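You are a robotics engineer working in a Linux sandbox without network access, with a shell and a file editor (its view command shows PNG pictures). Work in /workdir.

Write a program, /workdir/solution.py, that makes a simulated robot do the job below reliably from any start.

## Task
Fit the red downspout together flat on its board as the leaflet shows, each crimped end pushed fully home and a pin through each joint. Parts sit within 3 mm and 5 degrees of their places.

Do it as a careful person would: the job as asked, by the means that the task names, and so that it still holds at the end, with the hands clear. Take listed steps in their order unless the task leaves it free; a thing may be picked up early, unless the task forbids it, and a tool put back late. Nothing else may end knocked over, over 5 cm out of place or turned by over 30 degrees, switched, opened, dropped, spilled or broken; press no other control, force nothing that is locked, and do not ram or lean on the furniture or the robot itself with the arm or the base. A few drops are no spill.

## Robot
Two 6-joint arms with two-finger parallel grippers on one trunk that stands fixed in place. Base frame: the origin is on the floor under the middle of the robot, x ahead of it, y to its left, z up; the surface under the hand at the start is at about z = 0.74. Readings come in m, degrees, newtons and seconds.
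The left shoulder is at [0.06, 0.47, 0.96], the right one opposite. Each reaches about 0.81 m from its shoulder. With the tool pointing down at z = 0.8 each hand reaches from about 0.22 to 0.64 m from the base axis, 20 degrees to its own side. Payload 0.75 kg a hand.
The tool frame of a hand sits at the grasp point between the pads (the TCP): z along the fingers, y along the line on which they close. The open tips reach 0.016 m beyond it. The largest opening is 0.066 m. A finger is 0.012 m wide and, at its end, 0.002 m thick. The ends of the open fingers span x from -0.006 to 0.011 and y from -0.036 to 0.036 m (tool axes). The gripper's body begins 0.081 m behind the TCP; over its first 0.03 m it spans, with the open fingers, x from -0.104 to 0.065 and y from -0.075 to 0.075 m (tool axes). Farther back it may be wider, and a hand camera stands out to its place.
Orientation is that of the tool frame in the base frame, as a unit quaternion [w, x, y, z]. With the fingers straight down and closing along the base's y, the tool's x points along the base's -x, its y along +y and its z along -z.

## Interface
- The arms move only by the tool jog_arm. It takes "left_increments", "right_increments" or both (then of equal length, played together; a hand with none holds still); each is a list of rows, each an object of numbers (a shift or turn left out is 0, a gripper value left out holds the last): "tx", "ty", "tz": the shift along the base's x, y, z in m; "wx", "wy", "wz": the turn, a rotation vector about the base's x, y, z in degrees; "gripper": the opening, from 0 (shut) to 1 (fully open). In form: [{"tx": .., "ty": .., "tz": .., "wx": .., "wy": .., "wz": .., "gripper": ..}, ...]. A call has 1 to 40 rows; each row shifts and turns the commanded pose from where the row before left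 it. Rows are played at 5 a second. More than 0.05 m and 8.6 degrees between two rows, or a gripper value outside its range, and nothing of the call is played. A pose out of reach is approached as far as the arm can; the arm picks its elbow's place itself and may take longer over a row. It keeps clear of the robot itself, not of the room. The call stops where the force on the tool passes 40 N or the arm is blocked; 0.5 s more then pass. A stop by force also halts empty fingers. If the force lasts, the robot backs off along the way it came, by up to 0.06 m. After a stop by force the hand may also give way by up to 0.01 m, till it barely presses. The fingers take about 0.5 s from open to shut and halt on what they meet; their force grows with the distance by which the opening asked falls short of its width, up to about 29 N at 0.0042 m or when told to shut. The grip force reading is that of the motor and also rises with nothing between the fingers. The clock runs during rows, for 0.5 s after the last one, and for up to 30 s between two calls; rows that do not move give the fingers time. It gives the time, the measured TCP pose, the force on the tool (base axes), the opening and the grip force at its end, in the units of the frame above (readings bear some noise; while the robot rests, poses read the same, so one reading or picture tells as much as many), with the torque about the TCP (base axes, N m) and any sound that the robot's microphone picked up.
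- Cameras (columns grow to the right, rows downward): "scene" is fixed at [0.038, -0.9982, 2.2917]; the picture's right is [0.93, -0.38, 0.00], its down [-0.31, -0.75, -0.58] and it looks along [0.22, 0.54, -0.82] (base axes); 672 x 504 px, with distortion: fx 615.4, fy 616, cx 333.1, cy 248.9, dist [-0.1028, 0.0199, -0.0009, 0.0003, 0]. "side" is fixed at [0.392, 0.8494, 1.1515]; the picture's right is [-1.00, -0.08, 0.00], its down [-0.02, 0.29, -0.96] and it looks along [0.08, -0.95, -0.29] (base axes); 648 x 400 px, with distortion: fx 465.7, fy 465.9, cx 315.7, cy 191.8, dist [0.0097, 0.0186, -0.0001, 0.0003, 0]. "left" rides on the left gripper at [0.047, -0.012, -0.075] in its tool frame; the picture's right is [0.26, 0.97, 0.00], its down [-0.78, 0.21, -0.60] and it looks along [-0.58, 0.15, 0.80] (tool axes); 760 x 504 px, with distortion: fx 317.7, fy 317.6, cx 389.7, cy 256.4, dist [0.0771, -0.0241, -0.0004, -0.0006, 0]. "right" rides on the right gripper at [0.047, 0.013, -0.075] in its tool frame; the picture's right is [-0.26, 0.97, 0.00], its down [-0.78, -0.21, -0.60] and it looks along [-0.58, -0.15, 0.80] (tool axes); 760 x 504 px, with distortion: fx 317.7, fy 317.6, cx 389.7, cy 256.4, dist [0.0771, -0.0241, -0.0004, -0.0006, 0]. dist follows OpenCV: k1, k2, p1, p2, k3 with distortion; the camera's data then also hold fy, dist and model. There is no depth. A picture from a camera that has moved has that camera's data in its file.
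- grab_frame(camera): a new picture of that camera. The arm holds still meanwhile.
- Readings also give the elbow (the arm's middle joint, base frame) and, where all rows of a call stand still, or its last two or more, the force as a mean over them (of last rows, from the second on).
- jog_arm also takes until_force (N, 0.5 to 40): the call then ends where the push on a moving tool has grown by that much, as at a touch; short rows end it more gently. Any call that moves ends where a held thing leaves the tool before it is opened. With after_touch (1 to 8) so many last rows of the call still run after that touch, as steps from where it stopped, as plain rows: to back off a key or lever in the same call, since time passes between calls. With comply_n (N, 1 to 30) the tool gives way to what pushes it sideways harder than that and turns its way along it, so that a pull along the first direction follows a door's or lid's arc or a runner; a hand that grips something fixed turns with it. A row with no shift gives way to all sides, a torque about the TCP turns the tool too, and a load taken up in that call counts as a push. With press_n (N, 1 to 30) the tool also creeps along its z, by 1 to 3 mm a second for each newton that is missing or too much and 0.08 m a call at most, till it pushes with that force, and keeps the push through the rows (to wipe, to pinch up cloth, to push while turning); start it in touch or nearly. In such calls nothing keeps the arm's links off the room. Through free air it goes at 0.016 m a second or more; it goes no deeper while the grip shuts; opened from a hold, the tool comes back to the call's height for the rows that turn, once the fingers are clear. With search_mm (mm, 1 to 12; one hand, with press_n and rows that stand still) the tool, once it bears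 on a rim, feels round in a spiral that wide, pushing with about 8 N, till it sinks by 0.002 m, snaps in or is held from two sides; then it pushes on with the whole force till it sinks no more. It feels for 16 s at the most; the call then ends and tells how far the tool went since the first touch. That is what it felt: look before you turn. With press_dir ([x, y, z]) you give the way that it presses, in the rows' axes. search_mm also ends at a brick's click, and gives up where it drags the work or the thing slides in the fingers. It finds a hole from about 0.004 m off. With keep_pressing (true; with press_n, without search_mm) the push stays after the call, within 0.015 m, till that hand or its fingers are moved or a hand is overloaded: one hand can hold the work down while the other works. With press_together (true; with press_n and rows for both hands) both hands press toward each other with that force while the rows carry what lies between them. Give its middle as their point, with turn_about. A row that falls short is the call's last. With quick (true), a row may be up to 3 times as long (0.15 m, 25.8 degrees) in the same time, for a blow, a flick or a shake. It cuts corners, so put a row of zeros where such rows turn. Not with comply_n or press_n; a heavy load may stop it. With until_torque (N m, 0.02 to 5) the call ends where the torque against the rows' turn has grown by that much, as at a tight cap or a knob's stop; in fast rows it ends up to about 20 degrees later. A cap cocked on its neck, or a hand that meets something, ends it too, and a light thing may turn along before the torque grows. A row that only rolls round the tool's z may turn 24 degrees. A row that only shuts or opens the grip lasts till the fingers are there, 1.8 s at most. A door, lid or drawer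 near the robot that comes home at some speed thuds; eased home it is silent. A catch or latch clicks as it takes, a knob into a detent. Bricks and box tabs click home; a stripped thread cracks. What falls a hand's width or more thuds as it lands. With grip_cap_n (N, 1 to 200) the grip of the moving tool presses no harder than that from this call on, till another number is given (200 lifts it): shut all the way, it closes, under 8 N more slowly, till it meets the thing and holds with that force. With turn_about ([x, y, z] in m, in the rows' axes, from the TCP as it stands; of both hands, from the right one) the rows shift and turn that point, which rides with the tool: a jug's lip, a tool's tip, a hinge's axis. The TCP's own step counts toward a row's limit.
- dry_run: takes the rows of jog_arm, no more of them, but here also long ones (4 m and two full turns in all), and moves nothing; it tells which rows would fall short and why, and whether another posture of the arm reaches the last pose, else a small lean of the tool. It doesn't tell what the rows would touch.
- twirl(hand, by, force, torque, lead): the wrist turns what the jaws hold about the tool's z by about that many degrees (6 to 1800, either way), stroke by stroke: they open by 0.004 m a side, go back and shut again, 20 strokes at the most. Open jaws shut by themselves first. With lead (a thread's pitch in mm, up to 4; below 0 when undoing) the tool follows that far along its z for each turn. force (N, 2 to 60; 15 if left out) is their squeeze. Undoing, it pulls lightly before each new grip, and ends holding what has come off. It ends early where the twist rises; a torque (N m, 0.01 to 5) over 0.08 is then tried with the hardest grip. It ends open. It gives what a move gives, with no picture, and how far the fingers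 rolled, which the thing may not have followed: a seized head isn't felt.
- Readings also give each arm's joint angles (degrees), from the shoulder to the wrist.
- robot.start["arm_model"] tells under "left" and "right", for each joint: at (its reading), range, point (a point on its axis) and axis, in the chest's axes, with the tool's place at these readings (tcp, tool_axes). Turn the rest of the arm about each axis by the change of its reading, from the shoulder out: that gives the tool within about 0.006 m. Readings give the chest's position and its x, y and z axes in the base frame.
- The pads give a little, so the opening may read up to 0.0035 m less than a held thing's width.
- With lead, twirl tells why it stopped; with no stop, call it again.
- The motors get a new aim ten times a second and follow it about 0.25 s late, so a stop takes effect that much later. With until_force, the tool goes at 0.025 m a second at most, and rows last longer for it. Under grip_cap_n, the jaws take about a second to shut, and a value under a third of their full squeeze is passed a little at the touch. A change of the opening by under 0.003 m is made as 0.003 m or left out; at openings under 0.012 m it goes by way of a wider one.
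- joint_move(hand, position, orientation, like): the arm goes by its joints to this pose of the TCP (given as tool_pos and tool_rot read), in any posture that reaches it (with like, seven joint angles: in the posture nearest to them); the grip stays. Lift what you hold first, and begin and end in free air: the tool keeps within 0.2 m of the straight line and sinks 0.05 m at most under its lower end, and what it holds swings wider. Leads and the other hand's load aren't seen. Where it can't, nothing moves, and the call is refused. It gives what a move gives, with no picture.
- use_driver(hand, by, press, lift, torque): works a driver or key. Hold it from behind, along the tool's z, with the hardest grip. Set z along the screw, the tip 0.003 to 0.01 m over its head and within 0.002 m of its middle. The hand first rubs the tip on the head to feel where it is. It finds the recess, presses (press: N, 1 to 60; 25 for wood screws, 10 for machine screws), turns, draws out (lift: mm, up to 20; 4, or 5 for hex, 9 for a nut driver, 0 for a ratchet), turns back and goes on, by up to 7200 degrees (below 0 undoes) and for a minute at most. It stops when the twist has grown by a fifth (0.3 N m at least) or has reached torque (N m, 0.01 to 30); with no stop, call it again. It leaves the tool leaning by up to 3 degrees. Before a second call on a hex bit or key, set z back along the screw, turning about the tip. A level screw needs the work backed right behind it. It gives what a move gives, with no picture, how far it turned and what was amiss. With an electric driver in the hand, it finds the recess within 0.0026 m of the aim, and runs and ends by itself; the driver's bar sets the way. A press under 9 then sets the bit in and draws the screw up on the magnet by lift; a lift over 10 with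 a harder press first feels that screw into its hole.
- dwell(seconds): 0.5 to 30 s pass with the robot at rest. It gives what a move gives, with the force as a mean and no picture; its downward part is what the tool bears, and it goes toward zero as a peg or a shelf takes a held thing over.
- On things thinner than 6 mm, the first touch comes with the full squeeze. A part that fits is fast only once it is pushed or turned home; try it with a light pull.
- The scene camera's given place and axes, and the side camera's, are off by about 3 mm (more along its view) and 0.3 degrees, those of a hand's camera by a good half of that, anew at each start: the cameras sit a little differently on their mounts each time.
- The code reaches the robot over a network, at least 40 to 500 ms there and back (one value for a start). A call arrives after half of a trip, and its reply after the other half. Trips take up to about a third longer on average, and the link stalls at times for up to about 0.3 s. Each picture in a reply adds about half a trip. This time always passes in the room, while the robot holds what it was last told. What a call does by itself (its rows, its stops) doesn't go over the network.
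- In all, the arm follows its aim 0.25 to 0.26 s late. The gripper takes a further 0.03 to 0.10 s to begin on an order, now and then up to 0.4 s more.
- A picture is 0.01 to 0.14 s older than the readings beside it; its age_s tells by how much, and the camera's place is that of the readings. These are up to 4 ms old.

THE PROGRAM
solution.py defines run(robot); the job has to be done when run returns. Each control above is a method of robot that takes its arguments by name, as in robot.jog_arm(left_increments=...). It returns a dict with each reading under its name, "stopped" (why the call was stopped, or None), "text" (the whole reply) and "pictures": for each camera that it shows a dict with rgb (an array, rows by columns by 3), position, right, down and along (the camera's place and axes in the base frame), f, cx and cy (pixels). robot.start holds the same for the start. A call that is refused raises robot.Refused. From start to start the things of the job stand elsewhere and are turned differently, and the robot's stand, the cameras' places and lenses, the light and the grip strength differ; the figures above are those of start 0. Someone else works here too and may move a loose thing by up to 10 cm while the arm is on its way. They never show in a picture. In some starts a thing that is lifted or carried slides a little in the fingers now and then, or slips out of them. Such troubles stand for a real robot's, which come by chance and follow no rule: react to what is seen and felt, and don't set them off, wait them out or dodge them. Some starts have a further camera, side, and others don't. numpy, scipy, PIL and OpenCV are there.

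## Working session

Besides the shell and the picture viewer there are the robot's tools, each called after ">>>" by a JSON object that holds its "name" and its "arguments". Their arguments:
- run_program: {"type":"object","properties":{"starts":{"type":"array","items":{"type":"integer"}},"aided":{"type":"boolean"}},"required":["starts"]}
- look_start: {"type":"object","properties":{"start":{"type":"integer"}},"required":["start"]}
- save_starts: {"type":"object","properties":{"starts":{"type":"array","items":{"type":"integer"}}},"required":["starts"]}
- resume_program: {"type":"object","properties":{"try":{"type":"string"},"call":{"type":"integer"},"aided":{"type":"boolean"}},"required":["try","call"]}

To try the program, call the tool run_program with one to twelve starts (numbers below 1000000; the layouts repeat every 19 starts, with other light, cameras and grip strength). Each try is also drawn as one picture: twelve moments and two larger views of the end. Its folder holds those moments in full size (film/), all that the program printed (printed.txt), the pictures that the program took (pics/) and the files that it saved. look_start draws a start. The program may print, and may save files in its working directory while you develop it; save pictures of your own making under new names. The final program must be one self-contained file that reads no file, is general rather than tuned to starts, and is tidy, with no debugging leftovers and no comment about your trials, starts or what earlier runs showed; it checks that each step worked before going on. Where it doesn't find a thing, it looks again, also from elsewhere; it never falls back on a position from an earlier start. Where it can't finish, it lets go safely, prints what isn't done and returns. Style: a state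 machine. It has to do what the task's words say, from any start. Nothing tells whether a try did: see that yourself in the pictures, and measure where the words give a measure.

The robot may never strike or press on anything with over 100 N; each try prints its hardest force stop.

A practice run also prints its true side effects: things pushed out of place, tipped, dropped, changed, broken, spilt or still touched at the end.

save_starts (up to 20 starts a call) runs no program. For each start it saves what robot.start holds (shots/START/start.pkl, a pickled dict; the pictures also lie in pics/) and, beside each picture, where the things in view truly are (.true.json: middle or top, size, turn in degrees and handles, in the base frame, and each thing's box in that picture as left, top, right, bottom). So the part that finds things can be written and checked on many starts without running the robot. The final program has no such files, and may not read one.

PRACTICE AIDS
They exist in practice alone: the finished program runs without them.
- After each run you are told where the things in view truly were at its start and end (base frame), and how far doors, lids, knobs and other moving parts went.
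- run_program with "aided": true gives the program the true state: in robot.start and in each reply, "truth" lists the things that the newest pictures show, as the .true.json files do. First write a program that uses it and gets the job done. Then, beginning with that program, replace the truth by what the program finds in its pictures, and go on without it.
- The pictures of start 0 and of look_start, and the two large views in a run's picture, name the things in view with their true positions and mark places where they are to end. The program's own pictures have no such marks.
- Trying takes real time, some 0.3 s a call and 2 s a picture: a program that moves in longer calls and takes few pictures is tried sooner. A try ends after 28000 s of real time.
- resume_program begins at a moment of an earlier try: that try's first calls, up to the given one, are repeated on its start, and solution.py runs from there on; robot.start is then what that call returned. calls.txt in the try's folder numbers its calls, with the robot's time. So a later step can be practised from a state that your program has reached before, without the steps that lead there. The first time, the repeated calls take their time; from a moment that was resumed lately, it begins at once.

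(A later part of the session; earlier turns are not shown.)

```bash
cd /workdir; cat src/d_hand.py src/e_kit.py
```

```text
# ---------------------------------------------------------------- moving the hands

ROW_KEYS = ('tx', 'ty', 'tz', 'wx', 'wy', 'wz')
NO_PUSH = np.zeros(6)
LEAST_RUN_UP = np.array([0.65, 0.25, 0.35, 0.35, 0.35, 0.4])


class Trouble(Exception):
    """A step did not work out."""


class Hand(Arm):
    """An arm with its servo: the soft joints are led through their friction and the rest is learnt as a bias."""

    def __init__(self, side, robot):
        super().__init__(side)
        self.robot = robot
        self.note(robot.start)
        self.command = self.read_pose(self.q)
        self.goal, self.bias, self.way = self.q, np.zeros(6), np.zeros(6)
        self.opening = FULL_OPENING

    def note(self, reply):
        q = np.array(reply[self.side + '_joint angles'], float)[[0, 1, 3, 4, 5, 6]]
        q[[0, 3, 5]] *= -self.sign
        finer = self.read_joints((np.array(reply[self.side + '_tool_pos']), self.read_pose(q)[1]))
        self.q = finer if np.abs(finer - q).max() < 0.5 else q
        self.width = reply[self.side + '_width']

    @property
    def pose(self):
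        return self.true_pose(self.q)

    def aim(self, q, push):
        """The command under which the arm comes to q; push is the share of each joint's friction to overcome."""
        load = 1.0 + 10.0 * norm((self.read_pose(np.r_[q[:4], 0, 0])[0] - self.shoulder)[:2])
        friction = np.array([0.3, 0.09 * load, 0.5, 0.13, 0.1, 0.33])
        p, r = self.read_pose(q + friction * push - [0, 0.15 * load, 0.5, 0, 0, 0])
        return p + self.bias[:3], r @ to_matrix(self.bias[3:])

    def play(self, rows):
        for first in range(0, len(rows), 40):
            reply = self.robot.jog_arm(**{self.side + '_increments': rows[first:first + 40]})
            self.note(reply)
            if reply['stopped'] or 'is now the measured one' in reply['text']:
                self.goal, self.command = self.q, self.aim(self.q, NO_PUSH)
                raise Trouble(f'the {self.side} hand was stopped: {reply["stopped"]}')

    def follow(self, path, pushes=None):
        """Moves along a path of joint angles, one set a row; at its end the joints are left in the middle of their play."""
        if pushes is None:
            pushes = np.tanh(np.diff([self.goal, *path], axis=0) / 0.05)
        self.way = pushes[-1]
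        aims = [self.aim(q, push) for q, push in zip(path, pushes)]
        rows = []
        for aim in aims + aims[-1:] * 2 + [self.aim(path[-1], NO_PUSH)]:
            shift, turn = aim[0] - self.command[0], to_turn(aim[1] @ self.command[1].T)
            count = 1 + int(max(norm(shift) / 0.049, norm(turn) / 8.5))
            shift, turn = (shift / count).round(4), (turn / count).round(2)         # as finely as the robot takes them
            rows += [dict(zip(ROW_KEYS, map(float, np.r_[shift, turn])))] * count
            self.command = self.command[0] + shift * count, to_matrix(turn * count) @ self.command[1]
        self.goal = path[-1]
        self.play(rows)

    def line(self, poses, speed, steady=False):
        """Moves the tool along straight lines through true poses. If steady, all joints go on the way that they came."""
        stops, last = [], self.true_pose(self.goal)
        for pose in poses:
            far = max(norm(pose[0] - last[0]), norm(to_turn(pose[1] @ last[1].T)) * 0.002)
            count = 1 + int(far / speed * 5)
            stops += [blend(last, pose, (k + 1) / count) for k in range(count)]
            last = pose
        path = self.joints(tuple(map(np.array, zip(*stops))))
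        if self.leeway(path).min() < -2:
            raise Trouble(f'the {self.side} hand cannot follow a straight line there')
        self.follow(path, [self.way] * len(path) if steady else None)

    def shift(self, by, speed):
        p, r = self.true_pose(self.goal)
        self.line([(p + by, r)], speed)

    def swing(self, stops):
        """Moves through free air by the joints, from one set of angles to the next."""
        path = []
        for a, b in zip([self.goal, *stops], stops):
            far = max(norm(self.read_pose(b)[0] - self.read_pose(a)[0]) / 0.04, np.abs(b - a).max() / 7)
            ease = np.linspace(0, 1, 3 + int(far * 1.3))[1:]
            path += [a + (b - a) * t for t in ease - np.sin(2 * np.pi * ease) / 14]
        self.follow(path)
        self.learn(0.6)

    def miss(self):
        """By how much the tool misses its goal: a shift, and a turn in its own axes."""
        goal, now = self.read_pose(self.goal), self.read_pose(self.q)
        return np.r_[goal[0] - now[0], to_turn(now[1].T @ goal[1])]

    def learn(self, gain):
        self.bias += gain * self.miss()

    def run_up(self, start, pose, onward, within, tries=3):
        """Comes from start to a pose, each joint turning the way that it will go on to onward, so that its friction
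        stays the same. Corrects the bias and comes again until the tool misses by less than within."""
        first, last, beyond = (self.joints(p) for p in (start, pose, onward))
        if self.leeway(np.array([first, last, beyond])).min() < -2:
            raise Trouble(f'the {self.side} hand does not reach there')
        way = np.sign(beyond - last)
        first = last - way * np.maximum(way * (last - first), LEAST_RUN_UP)
        for gain in (0.8, 0.5, 0.4)[:tries]:
            back, forth = between(self.goal, first, 4)[[1, 2, 3, 3]], between(first, last, 6)[1:]
            self.follow([*back, *forth], [np.tanh((first - self.goal) / 0.1)] * len(back) + [way] * len(forth))
            if norm(self.miss()[:3]) < within:
                return
            self.learn(gain)

    def trim(self, point, target, within, tries=8):
        """Lowers the tool in short steps until its point is at a target. It is steered by the wrist, which has least friction."""
        for _ in range(tries):
            p, r = self.pose
            miss = target - p - r @ point
            if norm(miss[:2]) < within and miss[2] > -0.001:
                return
            p, r = self.true_pose(self.goal)
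            wrist = p - r[:, 2] * WRIST_TO_TCP
            lever = p + r @ point - wrist
            aside = np.r_[miss[:2], -lever[:2] @ miss[:2] / lever[2]]
            turn = to_matrix(0.6 * np.degrees(np.cross(lever, aside) / (lever @ lever)))
            drop = np.clip(miss[2] - 0.6 * aside[2], -0.0015, 0.0015)
            q = self.joints((wrist + turn @ (p - wrist) + UP * drop, turn @ r))
            self.follow([q], [np.tanh((q - self.goal) / 0.05) * [1, 1, 1, 0.5, 0.5, 0.5]])

    def relax(self):
        """Takes the strain out of the joints where the hand stands."""
        self.follow([self.q], [NO_PUSH])

    def grip(self, opening):
        self.opening = opening
        self.play([{'gripper': float(min(1.0, opening / FULL_OPENING))}, {}])

    def look(self):
        return View(self, self.robot.grab_frame(camera=self.side)['pictures'][self.side])

    def own_pose(self, x, y, z, yaw, lean, roll):
        """A pose given for the left hand, mirrored for the right one."""
        return np.array([x, y * self.sign, z]), attitude(yaw * self.sign, lean, roll * self.sign)


# ---------------------------------------------------------------- the kit
# What lies flat has a place: x, y and yaw. A part's place is that of its mouth, looking down the pipe.

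BOARD_HALF = np.array([0.18, 0.45])
RACK_PLACE, RACK_HALF, RACK_HEIGHT = np.array([-0.1442, -0.0544, 0.0]), np.array([0.015, 0.106]), 0.018
HALF_WIDTH, HALF_HEIGHT, CORNER = 0.0285, 0.04, 0.012       # the pipes' section
TOP_Z = BOARD_Z + 2 * HALF_HEIGHT
CRIMP, CRIMP_STEP, CRIMP_TAPER = 0.028, 0.0011, 0.0026
BEND_START, BEND_RADIUS, BEND_ANGLE = 0.0346, 0.0615, 75.0
BEND_END = BEND_START + np.radians(BEND_ANGLE) * BEND_RADIUS
HOLE_INSET, HOLE_RADIUS, HOLE_Z = 0.015, 0.00275, TOP_Z - 0.0015
PIN_RADIUS, PIN_BODY, PIN_SHANK, PIN_BUTTON = 0.0065, 0.022, 0.015, 0.005
PIN_Z, BUTTON_Z = BOARD_Z + PIN_RADIUS, TOP_Z + PIN_BODY + PIN_BUTTON      # of a lying pin's axis and a standing pin's top


def to_world(place, points):
    """Points, or places, given relative to a place; heights are kept."""
    return np.asarray(points, float) @ rot_z(place[2]).T + [place[0], place[1], 0]


def to_local(place, points):
    return (np.asarray(points, float) - [place[0], place[1], 0]) @ rot_z(place[2])


def compose(a, b):
    return to_world(a, b) + [0, 0, a[2]]


def relative(a, b):
    """Place b as seen from place a."""
    return np.r_[to_local(a, b)[:2], wrap(b[2] - a[2])]


def invert(a):
    return relative(a, np.zeros(3))


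def box_distance(a, b):
    """Signed distance to a corner, from the signed distances to its two faces."""
    return np.hypot(np.maximum(a, 0), np.maximum(b, 0)) + np.minimum(np.maximum(a, b), 0)


class Thing:
    """Something that lies on the board. A grasp is a pose of the tool relative to its place."""

    def at(self, place):
        twin = copy.copy(self)
        twin.place = place
        return twin


class Part(Thing):
    """A pipe or an elbow: length runs from the mouth to the crimp's shoulder, bend is 1 to the left."""

    hover, skim = 0.06, 0.045           # how far over its grasp the open hand looks at it, and just clears it
    sag = 0.026                         # how far it may come to hang down if it slides in the fingers

    def __init__(self, name, length, bend=0):
        self.name, self.length, self.bend = name, length, bend
        self.place, self.pinned = None, False
        self.reach = (length + CRIMP) / 2 + HALF_WIDTH
        self.middle = np.r_[self.points([0], 0).mean(0)[:2], 0]
        self.hull = np.concatenate([self.points([-0.016, 0.016], BOARD_Z), self.points([-HALF_WIDTH, 0, HALF_WIDTH], BOARD_Z + CORNER)])

    def station(self, s):
        """Place of the middle line at s from the mouth."""
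        if not self.bend or s < BEND_START:
            return np.array([s, 0.0, 0.0])
        a = min((s - BEND_START) / BEND_RADIUS, np.radians(BEND_ANGLE))
        arc = [BEND_START + BEND_RADIUS * np.sin(a), self.bend * BEND_RADIUS * (1 - np.cos(a)), self.bend * np.degrees(a)]
        return compose(arc, [max(0.0, s - BEND_END), 0, 0])

    def distance(self, points, place=None):
        """Signed distance of points from the part's hull."""
        p = to_local(self.place if place is None else place, points)
        s, n = p[..., 0], p[..., 1]
        if self.bend:
            x, y = s - BEND_START, BEND_RADIUS - n * self.bend
            a = np.arctan2(x, y)
            a = np.clip(np.where(a < -2.5, np.pi, a), 0, np.radians(BEND_ANGLE))
            s = BEND_START + BEND_RADIUS * a + x * np.cos(a) - y * np.sin(a)
            n = BEND_RADIUS - x * np.sin(a) - y * np.cos(a)
        beyond = s - self.length
        slim = CORNER + CRIMP_STEP * np.clip(beyond / 0.002, 0, 1) + CRIMP_TAPER * np.clip(beyond / CRIMP, 0, 1)
        height = np.abs(p[..., 2] - BOARD_Z - HALF_HEIGHT)
        section = box_distance(np.abs(n) - HALF_WIDTH + slim, height - HALF_HEIGHT + slim) - CORNER
        return box_distance(section, np.maximum(-s, beyond - CRIMP))

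    def points(self, offsets, z, step=0.012, inset=0.0):
        """Points in the part's own axes on lines along it."""
        end = self.length + CRIMP - inset
        stations = [self.station(s) for s in np.linspace(inset, end, 2 + int(end / step))]
        return np.concatenate([to_world(st, [[0, n, z] for n in offsets]) for st in stations])

    def hole(self, place=None):
        return to_world(self.place if place is None else place, [HOLE_INSET, 0, HOLE_Z])

    def button(self):
        """The top of a pin that stands upright in the hole."""
        return np.r_[self.hole()[:2], BUTTON_Z]

    def pin_distance(self, points):
        """Distance of points from a pin that stands in the hole."""
        off = points - self.hole()
        return box_distance(norm(off[..., :2]) - PIN_RADIUS, np.abs(off[..., 2] - 0.015) - 0.015)


class Pin(Thing):
    """A lying pin. Its place is the middle of its body, looking towards the tip."""

    name, pinned = 'pin', False
    hover, skim, sag = 0.04, 0.015, 0.0
    reach, middle = PIN_BODY / 2 + PIN_SHANK, np.zeros(3)
    hull = np.array([[x, y, BOARD_Z] for x in (-0.011, 0, 0.011) for y in (-PIN_RADIUS, PIN_RADIUS)]
                    + [[x, 0, PIN_Z] for x in (-0.016, 0.018, 0.026)])

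    def __init__(self, place):
        self.place = place

    def distance(self, points, place=None):
        p = to_local(self.place if place is None else place, points)
        x, r = p[..., 0], np.hypot(p[..., 1], p[..., 2] - PIN_Z)
        metal = box_distance(np.maximum(-x - PIN_BUTTON, x - PIN_SHANK) - PIN_BODY / 2, r - 0.0025)
        return np.minimum(box_distance(np.abs(x) - PIN_BODY / 2, r - PIN_RADIUS), metal)


def make_kit():
    """The parts in the way that water runs through them."""
    elbow = BEND_END + 0.022
    return [Part('top elbow', elbow, 1), Part('short pipe', 0.07), Part('second elbow', elbow, -1),
            Part('long pipe', 0.17), Part('bottom elbow', elbow, -1), Part('medium pipe', 0.11)]
```

```bash
cd /workdir; cat src/f_find.py
```

```text
# ---------------------------------------------------------------- finding things

def sweep(evidence, step, stamp, reach, yaws):
    """Lays a stamp (a function of points and its place) on each cell at each yaw. Returns each cell's best score and yaw."""
    side = int(reach / step)
    points = grid([[-side * step] * 2, [(side + 0.5) * step] * 2], step, BOARD_Z + HALF_HEIGHT)
    best, turn = np.full(evidence.shape, -np.inf), np.zeros(evidence.shape)
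    for yaw in yaws:
        score = cv2.filter2D(evidence.astype(np.float32), -1, stamp(points, np.array([0, 0, yaw])).astype(np.float32),
                             borderType=cv2.BORDER_CONSTANT)
        turn[score > best] = yaw
        best = np.maximum(best, score)
    return best, turn


def peaks(score, turn, points, least, apart, most):
    """The best scores of a sweep, and their places."""
    found, score = [], score.copy()
    while len(found) < most and score.max() > least:
        cell = np.unravel_index(score.argmax(), score.shape)
        found.append((score[cell], np.r_[points[cell][:2], turn[cell]]))
        score[np.linalg.norm(points - points[cell], axis=-1) < apart] = -np.inf
    return found


def soft(inside, step):
    return np.clip(inside / step + 0.5, 0, 1)


def find_board(views):
    step = 0.004
    points = grid(AREA, step, BOARD_Z)
    wood = sum(v.sample(v.wood, points) for v in views)
    other = sum(v.sample(v.open & ~v.wood, points) for v in views)
    evidence = (wood - other) / (wood + other + 0.5)
    swept = sweep(evidence * step**2, step, lambda p, place: soft(on_board(place, p), step), 0.5, np.arange(-12, 12.1, 0.5))
    found = peaks(*swept, points, 1.5 * BOARD_HALF.prod(), 1, 1)
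    return found[0][1] if found else None


def on_board(board, points):
    """How far points lie inside the board's edge."""
    return (BOARD_HALF - np.abs(to_local(board, points)[..., :2])).min(-1)


def grazing(part, place, origins, slopes):
    """How far rays pass by a part; slopes are their runs for a unit of height."""
    heights = np.linspace(BOARD_Z, TOP_Z, 21) + np.zeros((len(origins), 1))
    for _ in range(2):
        d = part.distance(origins[:, None] + (heights - origins[:, 2:])[..., None] * slopes[:, None], place)
        heights = np.take_along_axis(heights, d.argmin(1)[:, None], 1) + np.linspace(-0.003, 0.003, 7)
    return d.min(1)


def find_hole(view, part, place):
    """Where a view shows the hole at a part's mouth, and how sharply, or None."""
    step, middle = 0.0004, part.hole(place)
    sight = view.place - middle
    pixel = np.linalg.norm(sight) / view.lens[0, 0]
    if sight[2] < 0.5 * np.linalg.norm(sight) or pixel > 0.0012:
        return None
    points = to_world(place, grid([[-0.014, -0.008], [0.0141, 0.0081]], step, HOLE_Z) + [HOLE_INSET, 0, 0])
    if view.sample(view.red, points).mean() < 0.4 or view.sample(np.ones(view.red.shape), points).min() < 1:
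        return None
    patch = view.sample(view.rgb, points)
    ribs = np.median(patch, axis=0)
    dark = 1 - patch[..., 0] / (ribs[..., 0] + 1)
    wood = (patch[..., 1] - patch[..., 2] - ribs[..., 1] + ribs[..., 2]) / (ribs[..., 0] + 1) * 3
    odd = np.clip(np.maximum(dark, wood) / 0.5, 0, 1)
    x, y = np.mgrid[-13:14, -13:14] * step
    radius = np.hypot(x, y)
    disc = radius < HOLE_RADIUS
    ring = ((radius > HOLE_RADIUS + 0.001) & (radius < 0.0053)) * np.where(np.abs(x) < 0.002, 5, 1)     # a seam runs on sideways
    score = cv2.filter2D(odd, -1, disc / disc.sum() - ring / ring.sum(), borderType=cv2.BORDER_REPLICATE)[10:-10, 9:-9]
    if score.max() < 0.45:
        return None
    spot = points[10:-10, 9:-9].reshape(-1, 3)[score.argmax()]
    weight = np.clip(odd - 0.3, 0, 0.4) * (np.linalg.norm(points - spot, axis=-1) < HOLE_RADIUS + 0.0015)
    spread = 0.0002 + 0.3 * pixel * (sight @ sight) / sight[2]**2
    return np.tensordot(weight, points, 2) / weight.sum(), spread


def fit_part(part, place, views, others, reach):
    """Fits a part to the red outlines and to its hole, from a place that is off by up to reach.

    Returns the place, the count of outline rays that it explains less those that it blocks, and the holes seen."""
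    origins, slopes, pixels = (np.concatenate(a) for a in zip(*(v.outline() for v in views)))
    middle = to_world(place, np.r_[part.station(part.length / 2)[:2], BOARD_Z + HALF_HEIGHT])
    passing = origins + (middle[2] - origins[:, 2:]) * slopes - middle
    keep = np.flatnonzero(np.linalg.norm(np.cross(passing, slopes), axis=1) < 0.14 * np.linalg.norm(slopes, axis=1))
    keep = keep[grazing(part, place, origins[keep], slopes[keep]) < reach * 1.5 + 0.005]
    every = 1 + len(keep) // 500
    origins, slopes, pixels = origins[keep[::every]], slopes[keep[::every]], pixels[keep[::every]]
    own = np.ones(len(origins), bool)
    for other in others:
        own &= np.abs(grazing(other, other.place, origins, slopes)) > 0.002
    blurred = 0.0003 + 0.7 * pixels * np.linalg.norm(origins - middle, axis=1)
    nudges, holes, prior = np.diag([0.0004, 0.0004, 0.3]), [], place
    trust = (0.0016 / reach)**2
    for stage, scale in enumerate(np.r_[np.geomspace(reach, 0.001, 6), 0.0005, 0.0005, 0.0005]):
        miss = grazing(part, place, origins, slopes)
        slope = np.stack([grazing(part, place + n, origins, slopes) - miss for n in nudges], 1)
        spread = np.maximum(blurred, scale)
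        weight = own * (1 + (miss / spread / 2)**2)**-2
        weight *= min(1.0, 15 / (weight.sum() + 1e-9)) / spread**2
        normal = (slope.T * weight) @ slope + (trust + 0.002) * np.eye(3)
        pull = trust * (prior - place) / nudges.diagonal() - (slope.T * weight) @ miss
        if stage == 6 and not part.pinned:
            holes = [h for h in (find_hole(v, part, place) for v in views) if h]
            if holes:
                spots = np.array([spot for spot, _ in holes] + [part.hole(place)] * (len(holes) < 3))
                agreed = spots[np.linalg.norm(spots[:, None] - spots, axis=2).sum(1).argmin()]
                holes = [h for h in holes if np.linalg.norm(h[0] - agreed) < 0.0015]
        for spot, spread in holes:
            slope = np.stack([part.hole(place + n) - part.hole(place) for n in nudges], 1)
            normal, pull = normal + slope.T @ slope / spread**2, pull + slope.T @ (spot - part.hole(place)) / spread**2
        place = place + nudges @ np.linalg.solve(normal, pull)
    miss = grazing(part, place, origins, slopes) / blurred
    return place, every * (np.exp(-miss**2 / 3) @ own - 2 * (miss < -3).sum()), len(holes)


def best_fit(part, guesses, views, others):
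    """The place that the views bear out best, from some guesses, and whether the part can be there."""
    fits = [fit_part(part, guess, views, others, 0.014) for guess in guesses]
    place = max(fits, key=lambda fit: (1 + fit[2]) * fit[1])[0]
    place, merit, _ = fit_part(part, place, views, others, 0.005)
    return place, merit > 80 and redness_on_top(part, place, views)[0] > 0.8


def redness_on_top(part, place, views):
    """The share of a part's top that the views show red, and how many tops' worth of it they show."""
    points = to_world(place, part.points([-0.016, 0, 0.016], TOP_Z - 0.004, inset=0.005))[None]
    red = sum(v.sample(v.red, points).mean() for v in views)
    bare = sum(v.sample(v.open & ~v.glare, points).mean() for v in views)
    return red / (red + bare + 1e-9), red + bare


def occupancy(views, board, known):
    """A map of the board: 1 where a part stands that is none of the known ones, -1 where nothing does."""
    points = grid(AREA, 0.004, TOP_Z - 0.004)
    red = sum(v.sample(v.red, points) for v in views)
    free = sum(np.max([v.sample(v.open & ~v.glare, points)] + [v.sample(v.wood, points - UP * z) for z in (0.03, 0.06)], 0)
               for v in views)
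    taken = np.where(on_board(board, points) > -0.02, (red - 1.5 * free) / (red + 1.5 * free + 1), -0.5)
    for part in known:
        taken[part.distance(points - UP * HALF_HEIGHT) < 0.003] = -0.5
    return points, taken


def search_parts(missing, views, board, known):
    """Looks for parts all over the board; all their shapes compete for each red patch. Sets the places found."""
    points, taken = occupancy(views, board, known)
    rivals = []
    for part in {(p.length, p.bend): p for p in missing}.values():
        mouth = invert(part.station((part.length + CRIMP) / 2))

        def stamp(p, place):
            d = part.distance(p, compose(place, mouth))
            return ((d < 0) - 0.3 * ((d > 0.008) & (d < 0.016))) / (d < 0).sum()

        for _, middle in peaks(*sweep(taken, 0.004, stamp, 0.125, np.arange(0, 360, 6)), points, 0.2, 0.08, 7):
            for flip in (0,) if part.bend else (0, 180):
                place = fit_part(part, compose(middle + [0, 0, flip], mouth), views, known, 0.014)[0]
                place, merit, _ = fit_part(part, place, views, known, 0.005)
                if merit > 80 and redness_on_top(part, place, views)[0] > 0.7:
                    rivals.append((merit, part, place))
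    placed = list(known)
    for _, shape, place in sorted(rivals, key=lambda r: -r[0]):
        core = to_world(place, shape.points([0], BOARD_Z + HALF_HEIGHT, inset=CRIMP + 0.005))
        alike = [p for p in missing if (p.length, p.bend) == (shape.length, shape.bend) and p not in placed]
        if alike and all(other.distance(core).min() > 0 for other in placed):
            alike[0].place = place
            placed.append(alike[0])


def pin_stamp(points, place, sight):
    """What a lying pin adds to the board's yellowness, seen along a line: its body is orange, its shank and button are metal."""
    heights = np.linspace(-0.9, 0.9, 7) * PIN_RADIUS
    x, y, _ = np.moveaxis(to_local(place, points), -1, 0)
    dx, dy, _ = np.outer(heights / sight[2], sight @ rot_z(place[2])).T
    inside = -box_distance(np.abs(x[..., None] + dx) - PIN_BODY / 2, np.hypot(y[..., None] + dy, heights) - PIN_RADIUS)
    body, around, over = (soft(d, 0.001) for d in (inside.max(-1), inside.max(-1) + 0.0045, inside[..., 3:].max(-1)))
    line = soft(np.minimum(0.002 - np.abs(y), PIN_BODY / 2 + PIN_SHANK - 0.001 - np.abs(x)), 0.001)
    metal = line * soft(x + PIN_BODY / 2 + PIN_BUTTON, 0.001) * (1 - over)
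    bare = line * (x < -PIN_BODY / 2 - PIN_BUTTON - 0.002) * (1 - around)
    return ((1.5 * body - 0.5 * around) * (1 - metal) - 3 * metal + 2 * bare) / body.sum()


def hidden(view, spot, parts):
    """Whether a part, or a pin that stands in it, is between a camera and a spot on the board."""
    line = spot + np.outer(np.linspace(0, TOP_Z + 0.03 - spot[2], 30), (view.place - spot) / (view.place - spot)[2])
    return any(p.distance(line).min() < 0.002 or p.pinned and p.pin_distance(line).min() < 0.012 for p in parts)


def fit_pin(views, guess, reach, parts, trust=0.0):
    """The merit and place of the pin that the best of the views show within reach of a guess, or None.
    Trust is how much the guess's direction is favoured."""
    step, spot = 0.0007, np.r_[guess[:2], PIN_Z]
    patch = grid([spot[:2] - reach - 0.027, spot[:2] + reach + 0.027], step, PIN_Z)
    near, shown = norm(patch - spot) < reach, []
    for view in views:
        sight = view.place - spot
        weight = view.sample(view.lit, patch) * (sight[2] / (sight @ sight))**3
        if weight[near].any() and not hidden(view, spot, parts):
            shown.append((weight[near].mean(), sight, weight, np.clip(view.sample(view.yellowness, patch) / 0.3, -1, 1)))
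    if not shown:
        return None
    shares, sights, weights, yellowness = map(np.array, zip(*sorted(shown, key=lambda s: -s[0])[:3]))
    evidence = (weights * yellowness).sum(0) / (weights.sum(0) + 0.02 * weights.max())

    def stamp(points, place):
        favour = 1 + trust * np.cos(np.radians(place[2] - guess[2]))
        return favour * np.average([pin_stamp(points, place, sight) for sight in sights], 0, shares)

    score, turn = sweep(evidence, step, stamp, 0.026, np.arange(0, 360, 3))
    return next(iter(peaks(np.where(near, score, 0), turn, patch, 0.6 if trust else 0.74, 1, 1)), None)


def find_pins(views, board, parts):
    """Places of the lying pins that the views show, the surest first."""
    points = grid(AREA, 0.002, PIN_Z)
    orange = sum(v.sample(v.orange, points) for v in views)
    share = blur(orange / (orange + sum(v.sample(v.wood & ~v.orange, points) for v in views) + 0.2), 2)
    share[on_board(board, points) < 0] = 0
    found = filter(None, (fit_pin(views, spot, 0.009, parts) for _, spot in peaks(share, share * 0, points, 0.3, 0.018, 14)))
    places = []
    for _, place in sorted(found, key=lambda pin: -pin[0]):
        if all(norm(place[:2] - other[:2]) > 0.012 for other in places):
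            places.append(place)
    return places


def astray(view, pin, parts):
    """Whether a view shows wood where much of a pin's body should lie."""
    body = to_world(pin.place, [[[x, y, PIN_Z] for x in (-0.008, 0, 0.008) for y in (-0.004, 0, 0.004)]])
    sight = view.place - body[0, 4]
    if norm(sight) > 0.33 or sight[2] < 0.6 * norm(sight) or hidden(view, body[0, 4], parts):
        return False
    return view.sample(view.wood & ~view.orange, body).mean() > 0.4 and view.sample(view.lit, body).min() > 0.9


def at_odds(view, board, parts):
    """Whether a view shows red on the board where no part is known, or wood where one is."""
    points = grid(AREA, 0.008, BOARD_Z).reshape(-1, 3)
    points = points[(on_board(board, points) > 0) & (norm(points - view.place) < 2 * (view.place[2] - BOARD_Z))]
    points = points[view.sample(erode(view.red, 5), points[None])[0] > 0.99] if len(points) else points
    slopes = (points - view.place) / (BOARD_Z - view.place[2])
    stray = np.min([grazing(part, part.place, points, slopes) for part in parts], 0) > 0.01
    tops = [to_world(part.place, part.points([-0.012, 0, 0.012], TOP_Z - 0.004, inset=0.01))[None] for part in parts]
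    wood = erode(view.wood & ~view.orange, 5)
    return stray.sum() > 12 or any(view.sample(wood, top).mean() > 0.2 for top in tops)


def slide_in_hand(view, body, axis):
    """How far a view shows a held pin shifted along its axis, or NaN. Its body and axis are given in the tool's axes."""
    p, r = view.arm.true_pose(view.q)
    s, shifts = np.arange(-0.025, 0.03, 0.0005), np.arange(-0.008, 0.0081, 0.0005)
    orange = view.sample(view.orange, (p + (body + np.outer(s, axis)) @ r.T)[None])[0]
    off = np.abs(s - shifts[:, None] - 0.0006) - PIN_BODY / 2
    inner, metal = (off < 0) * 1.0, ((off > 0) & (off < 0.004)) * 1.0
    score = inner @ orange / inner.sum(1) - metal @ orange / metal.sum(1)
    return shifts[score > score.max() - 0.02].mean() if score.max() > 0.5 else np.nan


def pin_stands(view, part):
    """Whether a view shows a pin standing in a part's hole; None if that is out of sight."""
    sight = view.place - part.hole()
    points = grid([part.hole()[:2] - 0.014, part.hole()[:2] + 0.0141], 0.001, TOP_Z + 0.013)
    if sight[2] < 0.35 * norm(sight) or norm(sight) > 0.36 or view.sample(view.red | view.lit | view.orange, points).mean() < 0.65:
        return None
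    near = norm(points[..., :2] - part.hole()[:2]) < 0.008
    return blur(view.sample(view.orange, points), 3)[near].max() > 0.3


def find_button(view, part):
    """Where a view from above shows the top of the pin in a part's hole, a grey button in an orange ring, or None."""
    step, middle = 0.0005, part.button()
    sight = view.place - middle
    if sight[2] < 0.72 * norm(sight):
        return None
    points = grid([middle[:2] - 0.022, middle[:2] + 0.0221], step, BUTTON_Z)
    radius = np.hypot(*np.mgrid[-13:14, -13:14]) * step
    ring, disc = (radius > 0.0035) & (radius < PIN_RADIUS), radius < 0.0025
    score = cv2.filter2D(view.sample(view.orange, points - UP * PIN_BUTTON), -1, ring / ring.sum())
    score *= cv2.filter2D(view.sample(~view.orange & ~view.red, points), -1, disc / disc.sum())
    if score.max() < 0.35:
        return None
    spot, blue = points.reshape(-1, 3)[score.argmax()], view.sample(view.rgb[..., 2], points)
    for _ in range(2):
        near, rim = norm(points - spot) < 0.0042, norm(points - spot) > 0.0034
        low, high = np.median(blue[near & rim]), blue[near].max()
        weight = near * np.clip((blue - low) / (high - low + 1) - 0.5, 1e-6, 0.25)
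        spot = np.tensordot(weight, points, 2) / weight.sum()
    return spot


def pin_top(views, part):
    """The top of the pin in a part's hole, by all the views that show it, or None."""
    spots = [spot for spot in (find_button(view, part) for view in views) if spot is not None]
    return np.median(spots, 0) if spots else None


def gap_in_view(view, mouth):
    """The width of the dark line that a view shows before a part's mouth; None if that is out of sight."""
    step, sight = 0.0003, view.place - to_world(mouth.place, [0, 0, TOP_Z])
    points = to_world(mouth.place, grid([[-0.011, -0.014], [0.0081, 0.0141]], step, TOP_Z - 0.0005))
    if sight[2] < 0.55 * norm(sight) or norm(sight) > 0.3 or view.sample(view.red | view.lit, points[[0, -1]]).mean() < 0.95:
        return None
    patch = view.sample(view.rgb[..., 0], points)
    level = np.minimum(np.median(patch[:12], axis=0), np.median(patch[-12:], axis=0))
    dark = np.median(1 - patch / (level + 1), axis=1)
    return np.clip(dark[10:-10] - 0.04, 0, None).sum() * step / 0.55


def dark_line(views, mouth):
    """The width of the gap before a part's mouth, by all the views that show it, or None."""
    widths = [width for width in (gap_in_view(view, mouth) for view in views) if width is not None]
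    return np.median(widths) if widths else None
```

```bash
cd /workdir; cat src/g_plan.py src/i_route.py
```

```text
# ---------------------------------------------------------------- what is where

ANCHOR = 3                                                  # the long pipe, on which the leaflet builds
STEPS = [(2, 3), (1, 2), (0, 1), (4, 3), (5, 4)]            # the leaflet's order: a part, and the one it is fitted to
PIN_ORDER = [4, 3, 2, 1, 5]                                 # parts whose mouths take a pin, the far ones first
BRANCHES = [(4, 5), (2, 1, 0)]                              # the parts that hang on each end of the long pipe
LINE_UP = CRIMP + 0.012                                     # how far from home a part is set down before it is pushed in
ENTERED = CRIMP - 0.005                                     # under this gap a crimp is in its mouth


class World:
    """The board and the things on it."""

    def __init__(self, board, things):
        self.board, self.things = board, list(things)

    def without(self, *gone):
        return World(self.board, [t for t in self.things if t not in gone])

    def plus(self, *more):
        return World(self.board, self.things + list(more))

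    def clearance(self, points):
        """How far points stay from the things, from the rack and from the clutter round the board."""
        p = to_local(self.board, points)
        beside = (np.abs(p[..., :2] - RACK_PLACE[:2]) - RACK_HALF).max(-1)
        d = box_distance(beside, p[..., 2] - BOARD_Z - RACK_HEIGHT)
        inside = np.minimum(BOARD_HALF[0] - p[..., 0], BOARD_HALF[1] - np.abs(p[..., 1]))
        d = np.minimum(d, np.minimum(box_distance(inside + 0.03, p[..., 2] - BOARD_Z - 0.06), BOARD_HALF[0] + 0.1 - p[..., 0]))
        for thing in self.things:
            near = norm(points[..., :2] - to_world(thing.place, thing.middle)[:2]) < thing.reach + 0.07
            near &= points[..., 2] < TOP_Z + 0.1
            if near.any():
                d[near] = np.minimum(d[near], thing.distance(points[near]))
                if thing.pinned:
                    d[near] = np.minimum(d[near], thing.pin_distance(points[near]))
        return d

    def room(self, thing, places, lift=0.0):
        """How far a thing stays from all others at each of some places."""
        places = np.atleast_2d(places)
        points = thing.hull @ rot_z(-places[:, 2]) + np.c_[places[:, :2], np.full(len(places), lift)][:, None]
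        return self.clearance(points).min(1)

    def holds(self, thing, place):
        """How far a thing lies inside the board's edge."""
        return on_board(self.board, to_world(place, thing.hull)).min()


def home(parts, moving, fixed, gap=0.0, offset=0.0, kink=0.0, place=None):
    """Where a part lies when it is fitted to its neighbour (at place, if given), or with a gap, an offset and a kink."""
    place, joint = parts[fixed].place if place is None else place, np.array([gap, offset, kink])
    if moving < fixed:
        return compose(compose(place, invert(joint)), invert(parts[moving].station(parts[moving].length)))
    return compose(compose(place, parts[fixed].station(parts[fixed].length)), joint)


def seam(parts, moving, fixed):
    """How the mouth of a joint stands to the shoulder of its crimp: gap, offset and kink."""
    crimp, mouth = parts[min(moving, fixed)], parts[max(moving, fixed)]
    return relative(compose(crimp.place, crimp.station(crimp.length)), mouth.place)


def assembly(parts, anchor):
    """The parts as they will lie round the long pipe at this place, and as they are lined up before."""
    places, lined_up = {ANCHOR: anchor}, []
    for moving, fixed in STEPS:
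        places[moving] = home(parts, moving, fixed, place=places[fixed])
        lined_up.append(parts[moving].at(home(parts, moving, fixed, LINE_UP, place=places[fixed])))
    return [part.at(places[i]) for i, part in enumerate(parts)], lined_up


def link_up(parts, tops):
    """Refines the places of the pinned parts by the tops of their pins, as a chain whose joints kink and give a little."""
    def chain(x):
        places = {ANCHOR: parts[ANCHOR].place + x[:3]}
        for (moving, fixed), kink, gap in zip(STEPS, x[3:8], x[8:]):
            places[moving] = home(parts, moving, fixed, gap, 0, kink, places[fixed])
        return [places[i] for i in range(len(parts))]

    def misfits(x):
        places = chain(x)
        outlines = [relative(compose(part.place, part.middle), compose(place, part.middle)) / [0.004, 0.001, 0.7]
                    for part, place in zip(parts, places)]
        pins = [(top - parts[i].hole(places[i]))[:2] / 0.0003 for i, top in tops.items()]
        return np.concatenate(outlines + pins + [(x[8:] - 0.0003) / 0.0005])

    guess = np.r_[0, 0, 0, [seam(parts, *step)[2] for step in STEPS], np.zeros(len(STEPS))]
    best = least_squares(misfits, guess, loss='cauchy', f_scale=2, x_scale='jac', max_nfev=60).x
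    for part, place in zip(parts, chain(best)):
        part.place = place


def skew(parts, branch, tops):
    """How far the parts of a branch and the tops of its pins lie from their places round the long pipe, at most."""
    final = assembly(parts, parts[ANCHOR].place)[0]
    offs = [norm(to_world(parts[i].place, parts[i].middle) - to_world(final[i].place, parts[i].middle)) for i in branch]
    holes = [max(step) for step in STEPS if step[0] in branch]
    return max(offs + [norm((tops[i] - parts[i].hole())[:2]) for i in holes if i in tops])


# ---------------------------------------------------------------- grasps

PIN_PLAY = 0.015                        # by how much the fingers open wider than a pin
PIN_OPENING = 2 * PIN_RADIUS + PIN_PLAY
FINGERTIP = np.array([[-0.003, 0, 0.016], [0.009, 0, 0.016]])
PLATFORM_FRONT, PLATFORM_TOP = 0.18, 0.825
LOW, RAISED, HIGH = 0.028, 0.054, 0.105     # lifts for carrying: the usual one, over pins for what may sag, and over pipes


def hand_shape(hand, pose, opening):
    """Spheres that hold the hand with a small margin, in some poses: centres, radii and the count of the fingers' spheres."""
    depth, across, outer, side = combinations([0, 0.15, 0.33, 0.55, 0.78, 1], [0, 0.5, 1], [0, 1], [-1, 1])
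    low, high = FINGERTIP[0, 0] - 0.023 * depth, FINGERTIP[1, 0] + 0.017 * depth
    fingers = np.c_[low + (high - low) * across, side * outer * (0.003 + 0.022 * depth), 0.016 - 0.076 * depth, 0.003 + 0.001 * depth]
    body = [[0, y, -0.092, 0.033] for y in np.linspace(-0.052, 0.052, 5)] + [[0, 0, z, 0.043] for z in (-0.13, -0.165, -0.2)]
    cameras = [[0.055, -0.013 * hand.sign, -0.085, 0.02], [-0.045, 0, -0.125, 0.03],
               [-0.08, -0.008, -0.113, 0.033], [-0.08, 0.008, -0.113, 0.033]]
    shape = np.r_[fingers, body, cameras, hand.load]
    spread = np.outer(np.r_[side, np.zeros(len(shape) - len(side))], [0, 0.5, 0])
    centres = shape[:, :3] + np.asarray(opening)[..., None, None] * spread
    return pose[0][..., None, :] + centres @ np.swapaxes(pose[1], -1, -2), shape[:, 3], len(fingers)


def hand_room(hand, pose, opening, world):
    """How far the hand stays from everything, in each of some poses; only the fingers may touch the board."""
    points, radii, fingers = hand_shape(hand, pose, opening)
    over_board = (points[..., fingers:, 2] - radii[fingers:]).min(-1) - BOARD_Z
    return np.minimum((world.clearance(points) - radii).min(-1), over_board)


def platform_room(hand, q, opening):
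    """How far the hand stays from the robot's own platform, as the robot reckons it."""
    points, radii, _ = hand_shape(hand, hand.read_pose(q), opening)
    return (box_distance(points[..., 0] - PLATFORM_FRONT, points[..., 2] - PLATFORM_TOP) - radii).min(-1)


def pose_cost(hand, poses, opening, world):
    """For rows of poses that the hand passes in turn: a cost that grows near limits and things, infinite if it cannot."""
    q = hand.joints(poses)
    leeway = np.where(np.abs(np.diff(q, axis=1)).max((1, 2), initial=0) < 40, hand.leeway(q).min(1), -1)
    room = np.full(len(q), -1.0)
    good = leeway > 0
    opening = np.broadcast_to(opening, len(q))[good, None]
    room[good] = np.minimum(hand_room(hand, (poses[0][good], poses[1][good]), opening, world),
                            platform_room(hand, q[good], opening)).min(1, initial=1)
    failures = sum((np.abs(q - failed).max(2) < 6).any(1) for failed in hand.shunned)
    return np.where(room > 0, 1.5 * np.exp(-np.abs(leeway) / 3) + 2 * np.exp(-np.abs(room) / 0.005) + 3 * failures, np.inf)


def tool_poses(grasp, places, lifts):
    """The tool's poses for each of some grasps (rows) of a thing at some places and lifts (columns)."""
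    places, lifts = np.broadcast_arrays(np.atleast_2d(places), np.reshape(lifts, (-1, 1)))
    turn = rot_z(places[:, 2])
    return apply(turn, grasp[0][:, None]) + np.c_[places[:, :2], lifts[:, 0]], turn @ grasp[1][:, None]


class Grasps:
    """The ways in which a hand can hold a thing, with their costs. A twist is by how much the fingers turn it as they shut."""

    def __init__(self, position, rotation, cost, lean, twist, width, opening):
        self.pose = position, rotation
        self.cost, self.lean, self.twist, self.width, self.opening = np.broadcast_arrays(cost, lean, twist, width, opening)

    def columns(self):
        return (*self.pose, self.cost, self.lean, self.twist, self.width, self.opening)

    def __getitem__(self, pick):
        return Grasps(*(column[pick] for column in self.columns()))

    def __add__(self, more):
        return Grasps(*map(np.concatenate, zip(self.columns(), more.columns())))

    def taking(self):
        """The tool's poses before the fingers shut."""
        turn = rot_z(self.twist)
        return apply(turn, self.pose[0]), turn @ self.pose[1]


def part_grasps(hand, part):
    """Across the straight stretches, the tool leaning along the pipe."""
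    stretch = [0.012, 0.022, BEND_END + 0.011] if part.bend else np.linspace(0.014, part.length - 0.014, int(part.length / 0.02))
    s, lean, roll, z = combinations(stretch, [0, -12, 12, -25, 25, -35, 35, -45, 45, -53, 53, -61, 61], [0, 180], [0.056, 0.063])
    stations = np.array([part.station(a) for a in s])
    pose = np.c_[stations[:, :2], BOARD_Z + z], attitude(stations[:, 2], lean, roll)
    cost = norm(stations[:, :2] - part.middle[:2]) * 12 + np.abs(lean) / 60 + (z - 0.056) * 60
    points, radii, fingers = hand_shape(hand, pose, 2 * HALF_WIDTH)
    d = part.distance(points, np.zeros(3))
    fits = (d[:, :fingers].min(1) > -0.0008) & ((d - radii)[:, fingers:].min(1) > 0)
    return Grasps(*pose, cost, lean, 0, 2 * HALF_WIDTH, FULL_OPENING)[fits]


def body_grasps(leans, rolls, tilts, twists, plays):
    """Across a pin's body with a fingertip on the board, the tool leaning along the pin and tilted to its side."""
    lean, roll, tilt, twist, play = combinations(leans, rolls, tilts, twists, plays)
    r = rot(0, tilt) @ attitude(0, lean, roll)
    corners = FINGERTIP @ np.swapaxes(r, 1, 2)
    lowest = corners[np.arange(len(r)), corners[..., 2].argmin(1)]
    ahead = np.where(lean == 0, lowest[:, 0] - corners[..., 0].mean(1), -0.002 * np.sign(lean)) - 0.002 * (lean > 0)
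    height = BOARD_Z + np.abs(np.sin(np.radians(tilt))) * 0.0095
    position = np.c_[ahead, (PIN_Z - height) * np.tan(np.radians(tilt)), height] - lowest
    cost = np.abs(lean) / 80 + np.abs(tilt) / 10 + np.abs(twist) / 16 + (PIN_PLAY - play) * 120
    width = 2 * PIN_RADIUS
    return Grasps(position, r, cost, lean, twist, width, width + play)[play > 0.006 + np.abs(twist) * 0.0002]


def end_grasps(leans, rolls, twists, plays):
    """From a pin's button to its tip, the tool leaning across the pin."""
    lean, roll, twist, play = combinations(leans, rolls, twists, plays)
    r = attitude(90, lean, roll)
    corners = FINGERTIP @ np.swapaxes(r, 1, 2)
    slant, middle = np.radians(lean), corners.mean(1)
    ahead = (PIN_RADIUS - middle[:, 2] + corners[..., 2].min(1)) * np.tan(slant)
    position = np.c_[0 * lean + (PIN_SHANK - PIN_BUTTON) / 2, ahead - middle[:, 1], BOARD_Z - corners[..., 2].min(1)]
    length = PIN_BUTTON + PIN_BODY + PIN_SHANK
    cost = 0.9 + np.abs(lean) / 80 + np.abs(twist) / 10 + (PIN_PLAY - play) * 120
    return Grasps(position, r, cost, lean, twist, length, length + play)


PIN_LEANS = [0, -12, 12, -25, 25, -37, 37, -48, 48]
PIN_GRASPS = (body_grasps(PIN_LEANS, [0, 180], [0, -10, 10, -20, 20], [0, -14, 14, -28, 28], [PIN_PLAY, 0.009])
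              + end_grasps(PIN_LEANS, [0, 180], [0, -8, 8], [PIN_PLAY, 0.009]))
DRIVING_GRASPS = body_grasps([35, 30, 42], [180], [0], [0, -10, 10], [PIN_PLAY])     # the tip stands out on the camera's side
DRIVING_GRASPS.cost = np.abs(DRIVING_GRASPS.lean - 35) / 15 + np.abs(DRIVING_GRASPS.twist) / 12


def grasps_of(hand, thing):
    return PIN_GRASPS if isinstance(thing, Pin) else part_grasps(hand, thing)


def reach_cost(hand, thing, place, grasps, world, taking=True):
    """What it costs to come down round a thing at a place with the open hand, for each grasp."""
    poses = tool_poses(grasps.taking() if taking else grasps.pose, place, np.array([0, 0.5, 1]) * thing.hover)
    return pose_cost(hand, poses, grasps.opening, world)


# ---------------------------------------------------------------- routes and viewpoints

CEILING = TOP_Z + 0.04                  # over it nothing stands on the board


def headroom(hand, pose, opening):
    points, radii, _ = hand_shape(hand, pose, opening)
    return (points[..., 2] - radii).min(-1) - CEILING


def exits(hand, q, world):
    """Joint angles over the ceiling between which and q the hand can move directly, with what each costs."""
    p, r = hand.true_pose(q)
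    rise = max(0.0, -headroom(hand, (p, r), hand.opening))
    ways = np.array([UP, -r[:, 2] / max(-r[2, 2], 0.3), UP + 0.5 * np.r_[-r[:2, 2], 0], UP + 0.3 * r[:, 1], UP - 0.3 * r[:, 1]])
    shifts = np.concatenate([ways * (rise + more) for more in (0.012, 0.05)])
    lifted = [q - np.array([0, a, 0, 0, -a * keep, 0]) for a in (0, 5, 10, 16, 24) for keep in (0, 1)]
    ends = np.r_[hand.joints((p + shifts, r + np.zeros((len(shifts), 1, 1)))), lifted]
    ends = ends[hand.leeway(ends) > min(0, hand.leeway(q)) - 0.5]
    ends = ends[headroom(hand, hand.true_pose(ends), hand.opening) > 0]
    room = hand_room(hand, hand.true_pose(between(q, ends, 10)), hand.opening, world)
    wanted = np.minimum(0.02, np.minimum(room[:, :1], 0.02) + np.linspace(0, 0.02, 10))
    return ends, 0.005 * np.abs(ends - q).max(1) + 100 * np.maximum(0, wanted - room).max(1)


def route(hand, goal, world):
    """Joint angles by which the hand swings to goal: out from among the things, over them, and in again."""
    (outs, out_cost), (ins, in_cost) = exits(hand, hand.goal, world), exits(hand, goal, world)
    for pair in np.argsort((out_cost[:, None] + in_cost).ravel()):
        a, b = outs[pair // len(ins)], ins[pair % len(ins)]
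        poses = hand.true_pose(between(a, b, 16))
        if headroom(hand, poses, hand.opening).min() > -0.002 and hand_room(hand, poses, hand.opening, world).min() > 0.008:
            stops = [hand.goal, a, b, goal]
            return [q for last, q in zip(stops, stops[1:]) if np.abs(q - last).max() > 0.01] or [goal]
    raise Trouble(f'the {hand.side} hand has no free way')


def in_sight(hand, poses, spots):
    """How well the hand's camera shows each of some spots past the open fingers, in each of some poses."""
    sights = spots - (poses[0] + apply(poses[1], hand.mount[0]))[:, None]
    c = sights @ poses[1] @ hand.mount[1]
    x, y = np.abs(c[..., 0]) / np.maximum(c[..., 2], 1e-3), c[..., 1] / np.maximum(c[..., 2], 1e-3)
    free = (y > -0.7) & ((y < -0.35) & (x < 0.9) | (y < -0.02) & (x < 0.25))
    far = norm(sights)
    return free * np.minimum(1, 0.19 / far)**2 * (sights[..., 2] / far)**2


def viewpoints(hand, spots, weights, world, count):
    """Joint angles for up to count pictures, from different sides, that together show some spots best."""
    middle = weights @ spots / weights.sum()
    aims = [middle] + [(middle + spots[k]) / 2 for k in ((spots - middle)[:, :2] @ along(np.arange(0, 360, 90))[:, :2].T).argmax(0)]
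    yaw, lean, roll, far, aim = combinations(heading(middle - hand.shoulder) + np.array([-35, 0, 35]), [-18, 0, 18, 35, 50],
                                             range(-150, 180, 30), [0.17, 0.22, 0.28], range(len(aims)))
    r = attitude(yaw, lean, roll)
    sight = r @ hand.mount[1] @ [0, -0.43, 0.9]
    p = np.array(aims)[aim.astype(int)] - sight * far[:, None] - r @ hand.mount[0]
    q = hand.joints((p, r))
    good = np.flatnonzero(hand.leeway(q) > 3)
    good = good[headroom(hand, (p[good], r[good]), FULL_OPENING) > 0.003]
    good = good[hand_room(hand, (p[good], r[good]), FULL_OPENING, world) > 0.03]
    q, sight, shown = q[good], sight[good], in_sight(hand, (p[good], r[good]), spots)
    chosen, seen, fresh, last = [], 0.0, np.ones(len(q), bool), hand.goal
    while len(chosen) < count and fresh.any():
        score = np.sqrt(seen + shown) @ weights / weights.sum() - 0.0006 * np.abs(q - last).max(1)
        k = np.where(fresh, score, -np.inf).argmax()
        chosen.append(q[k])
        seen, last = seen + shown[k], q[k]
        fresh &= sight @ sight[k] < np.cos(np.radians(14))
    return chosen
```

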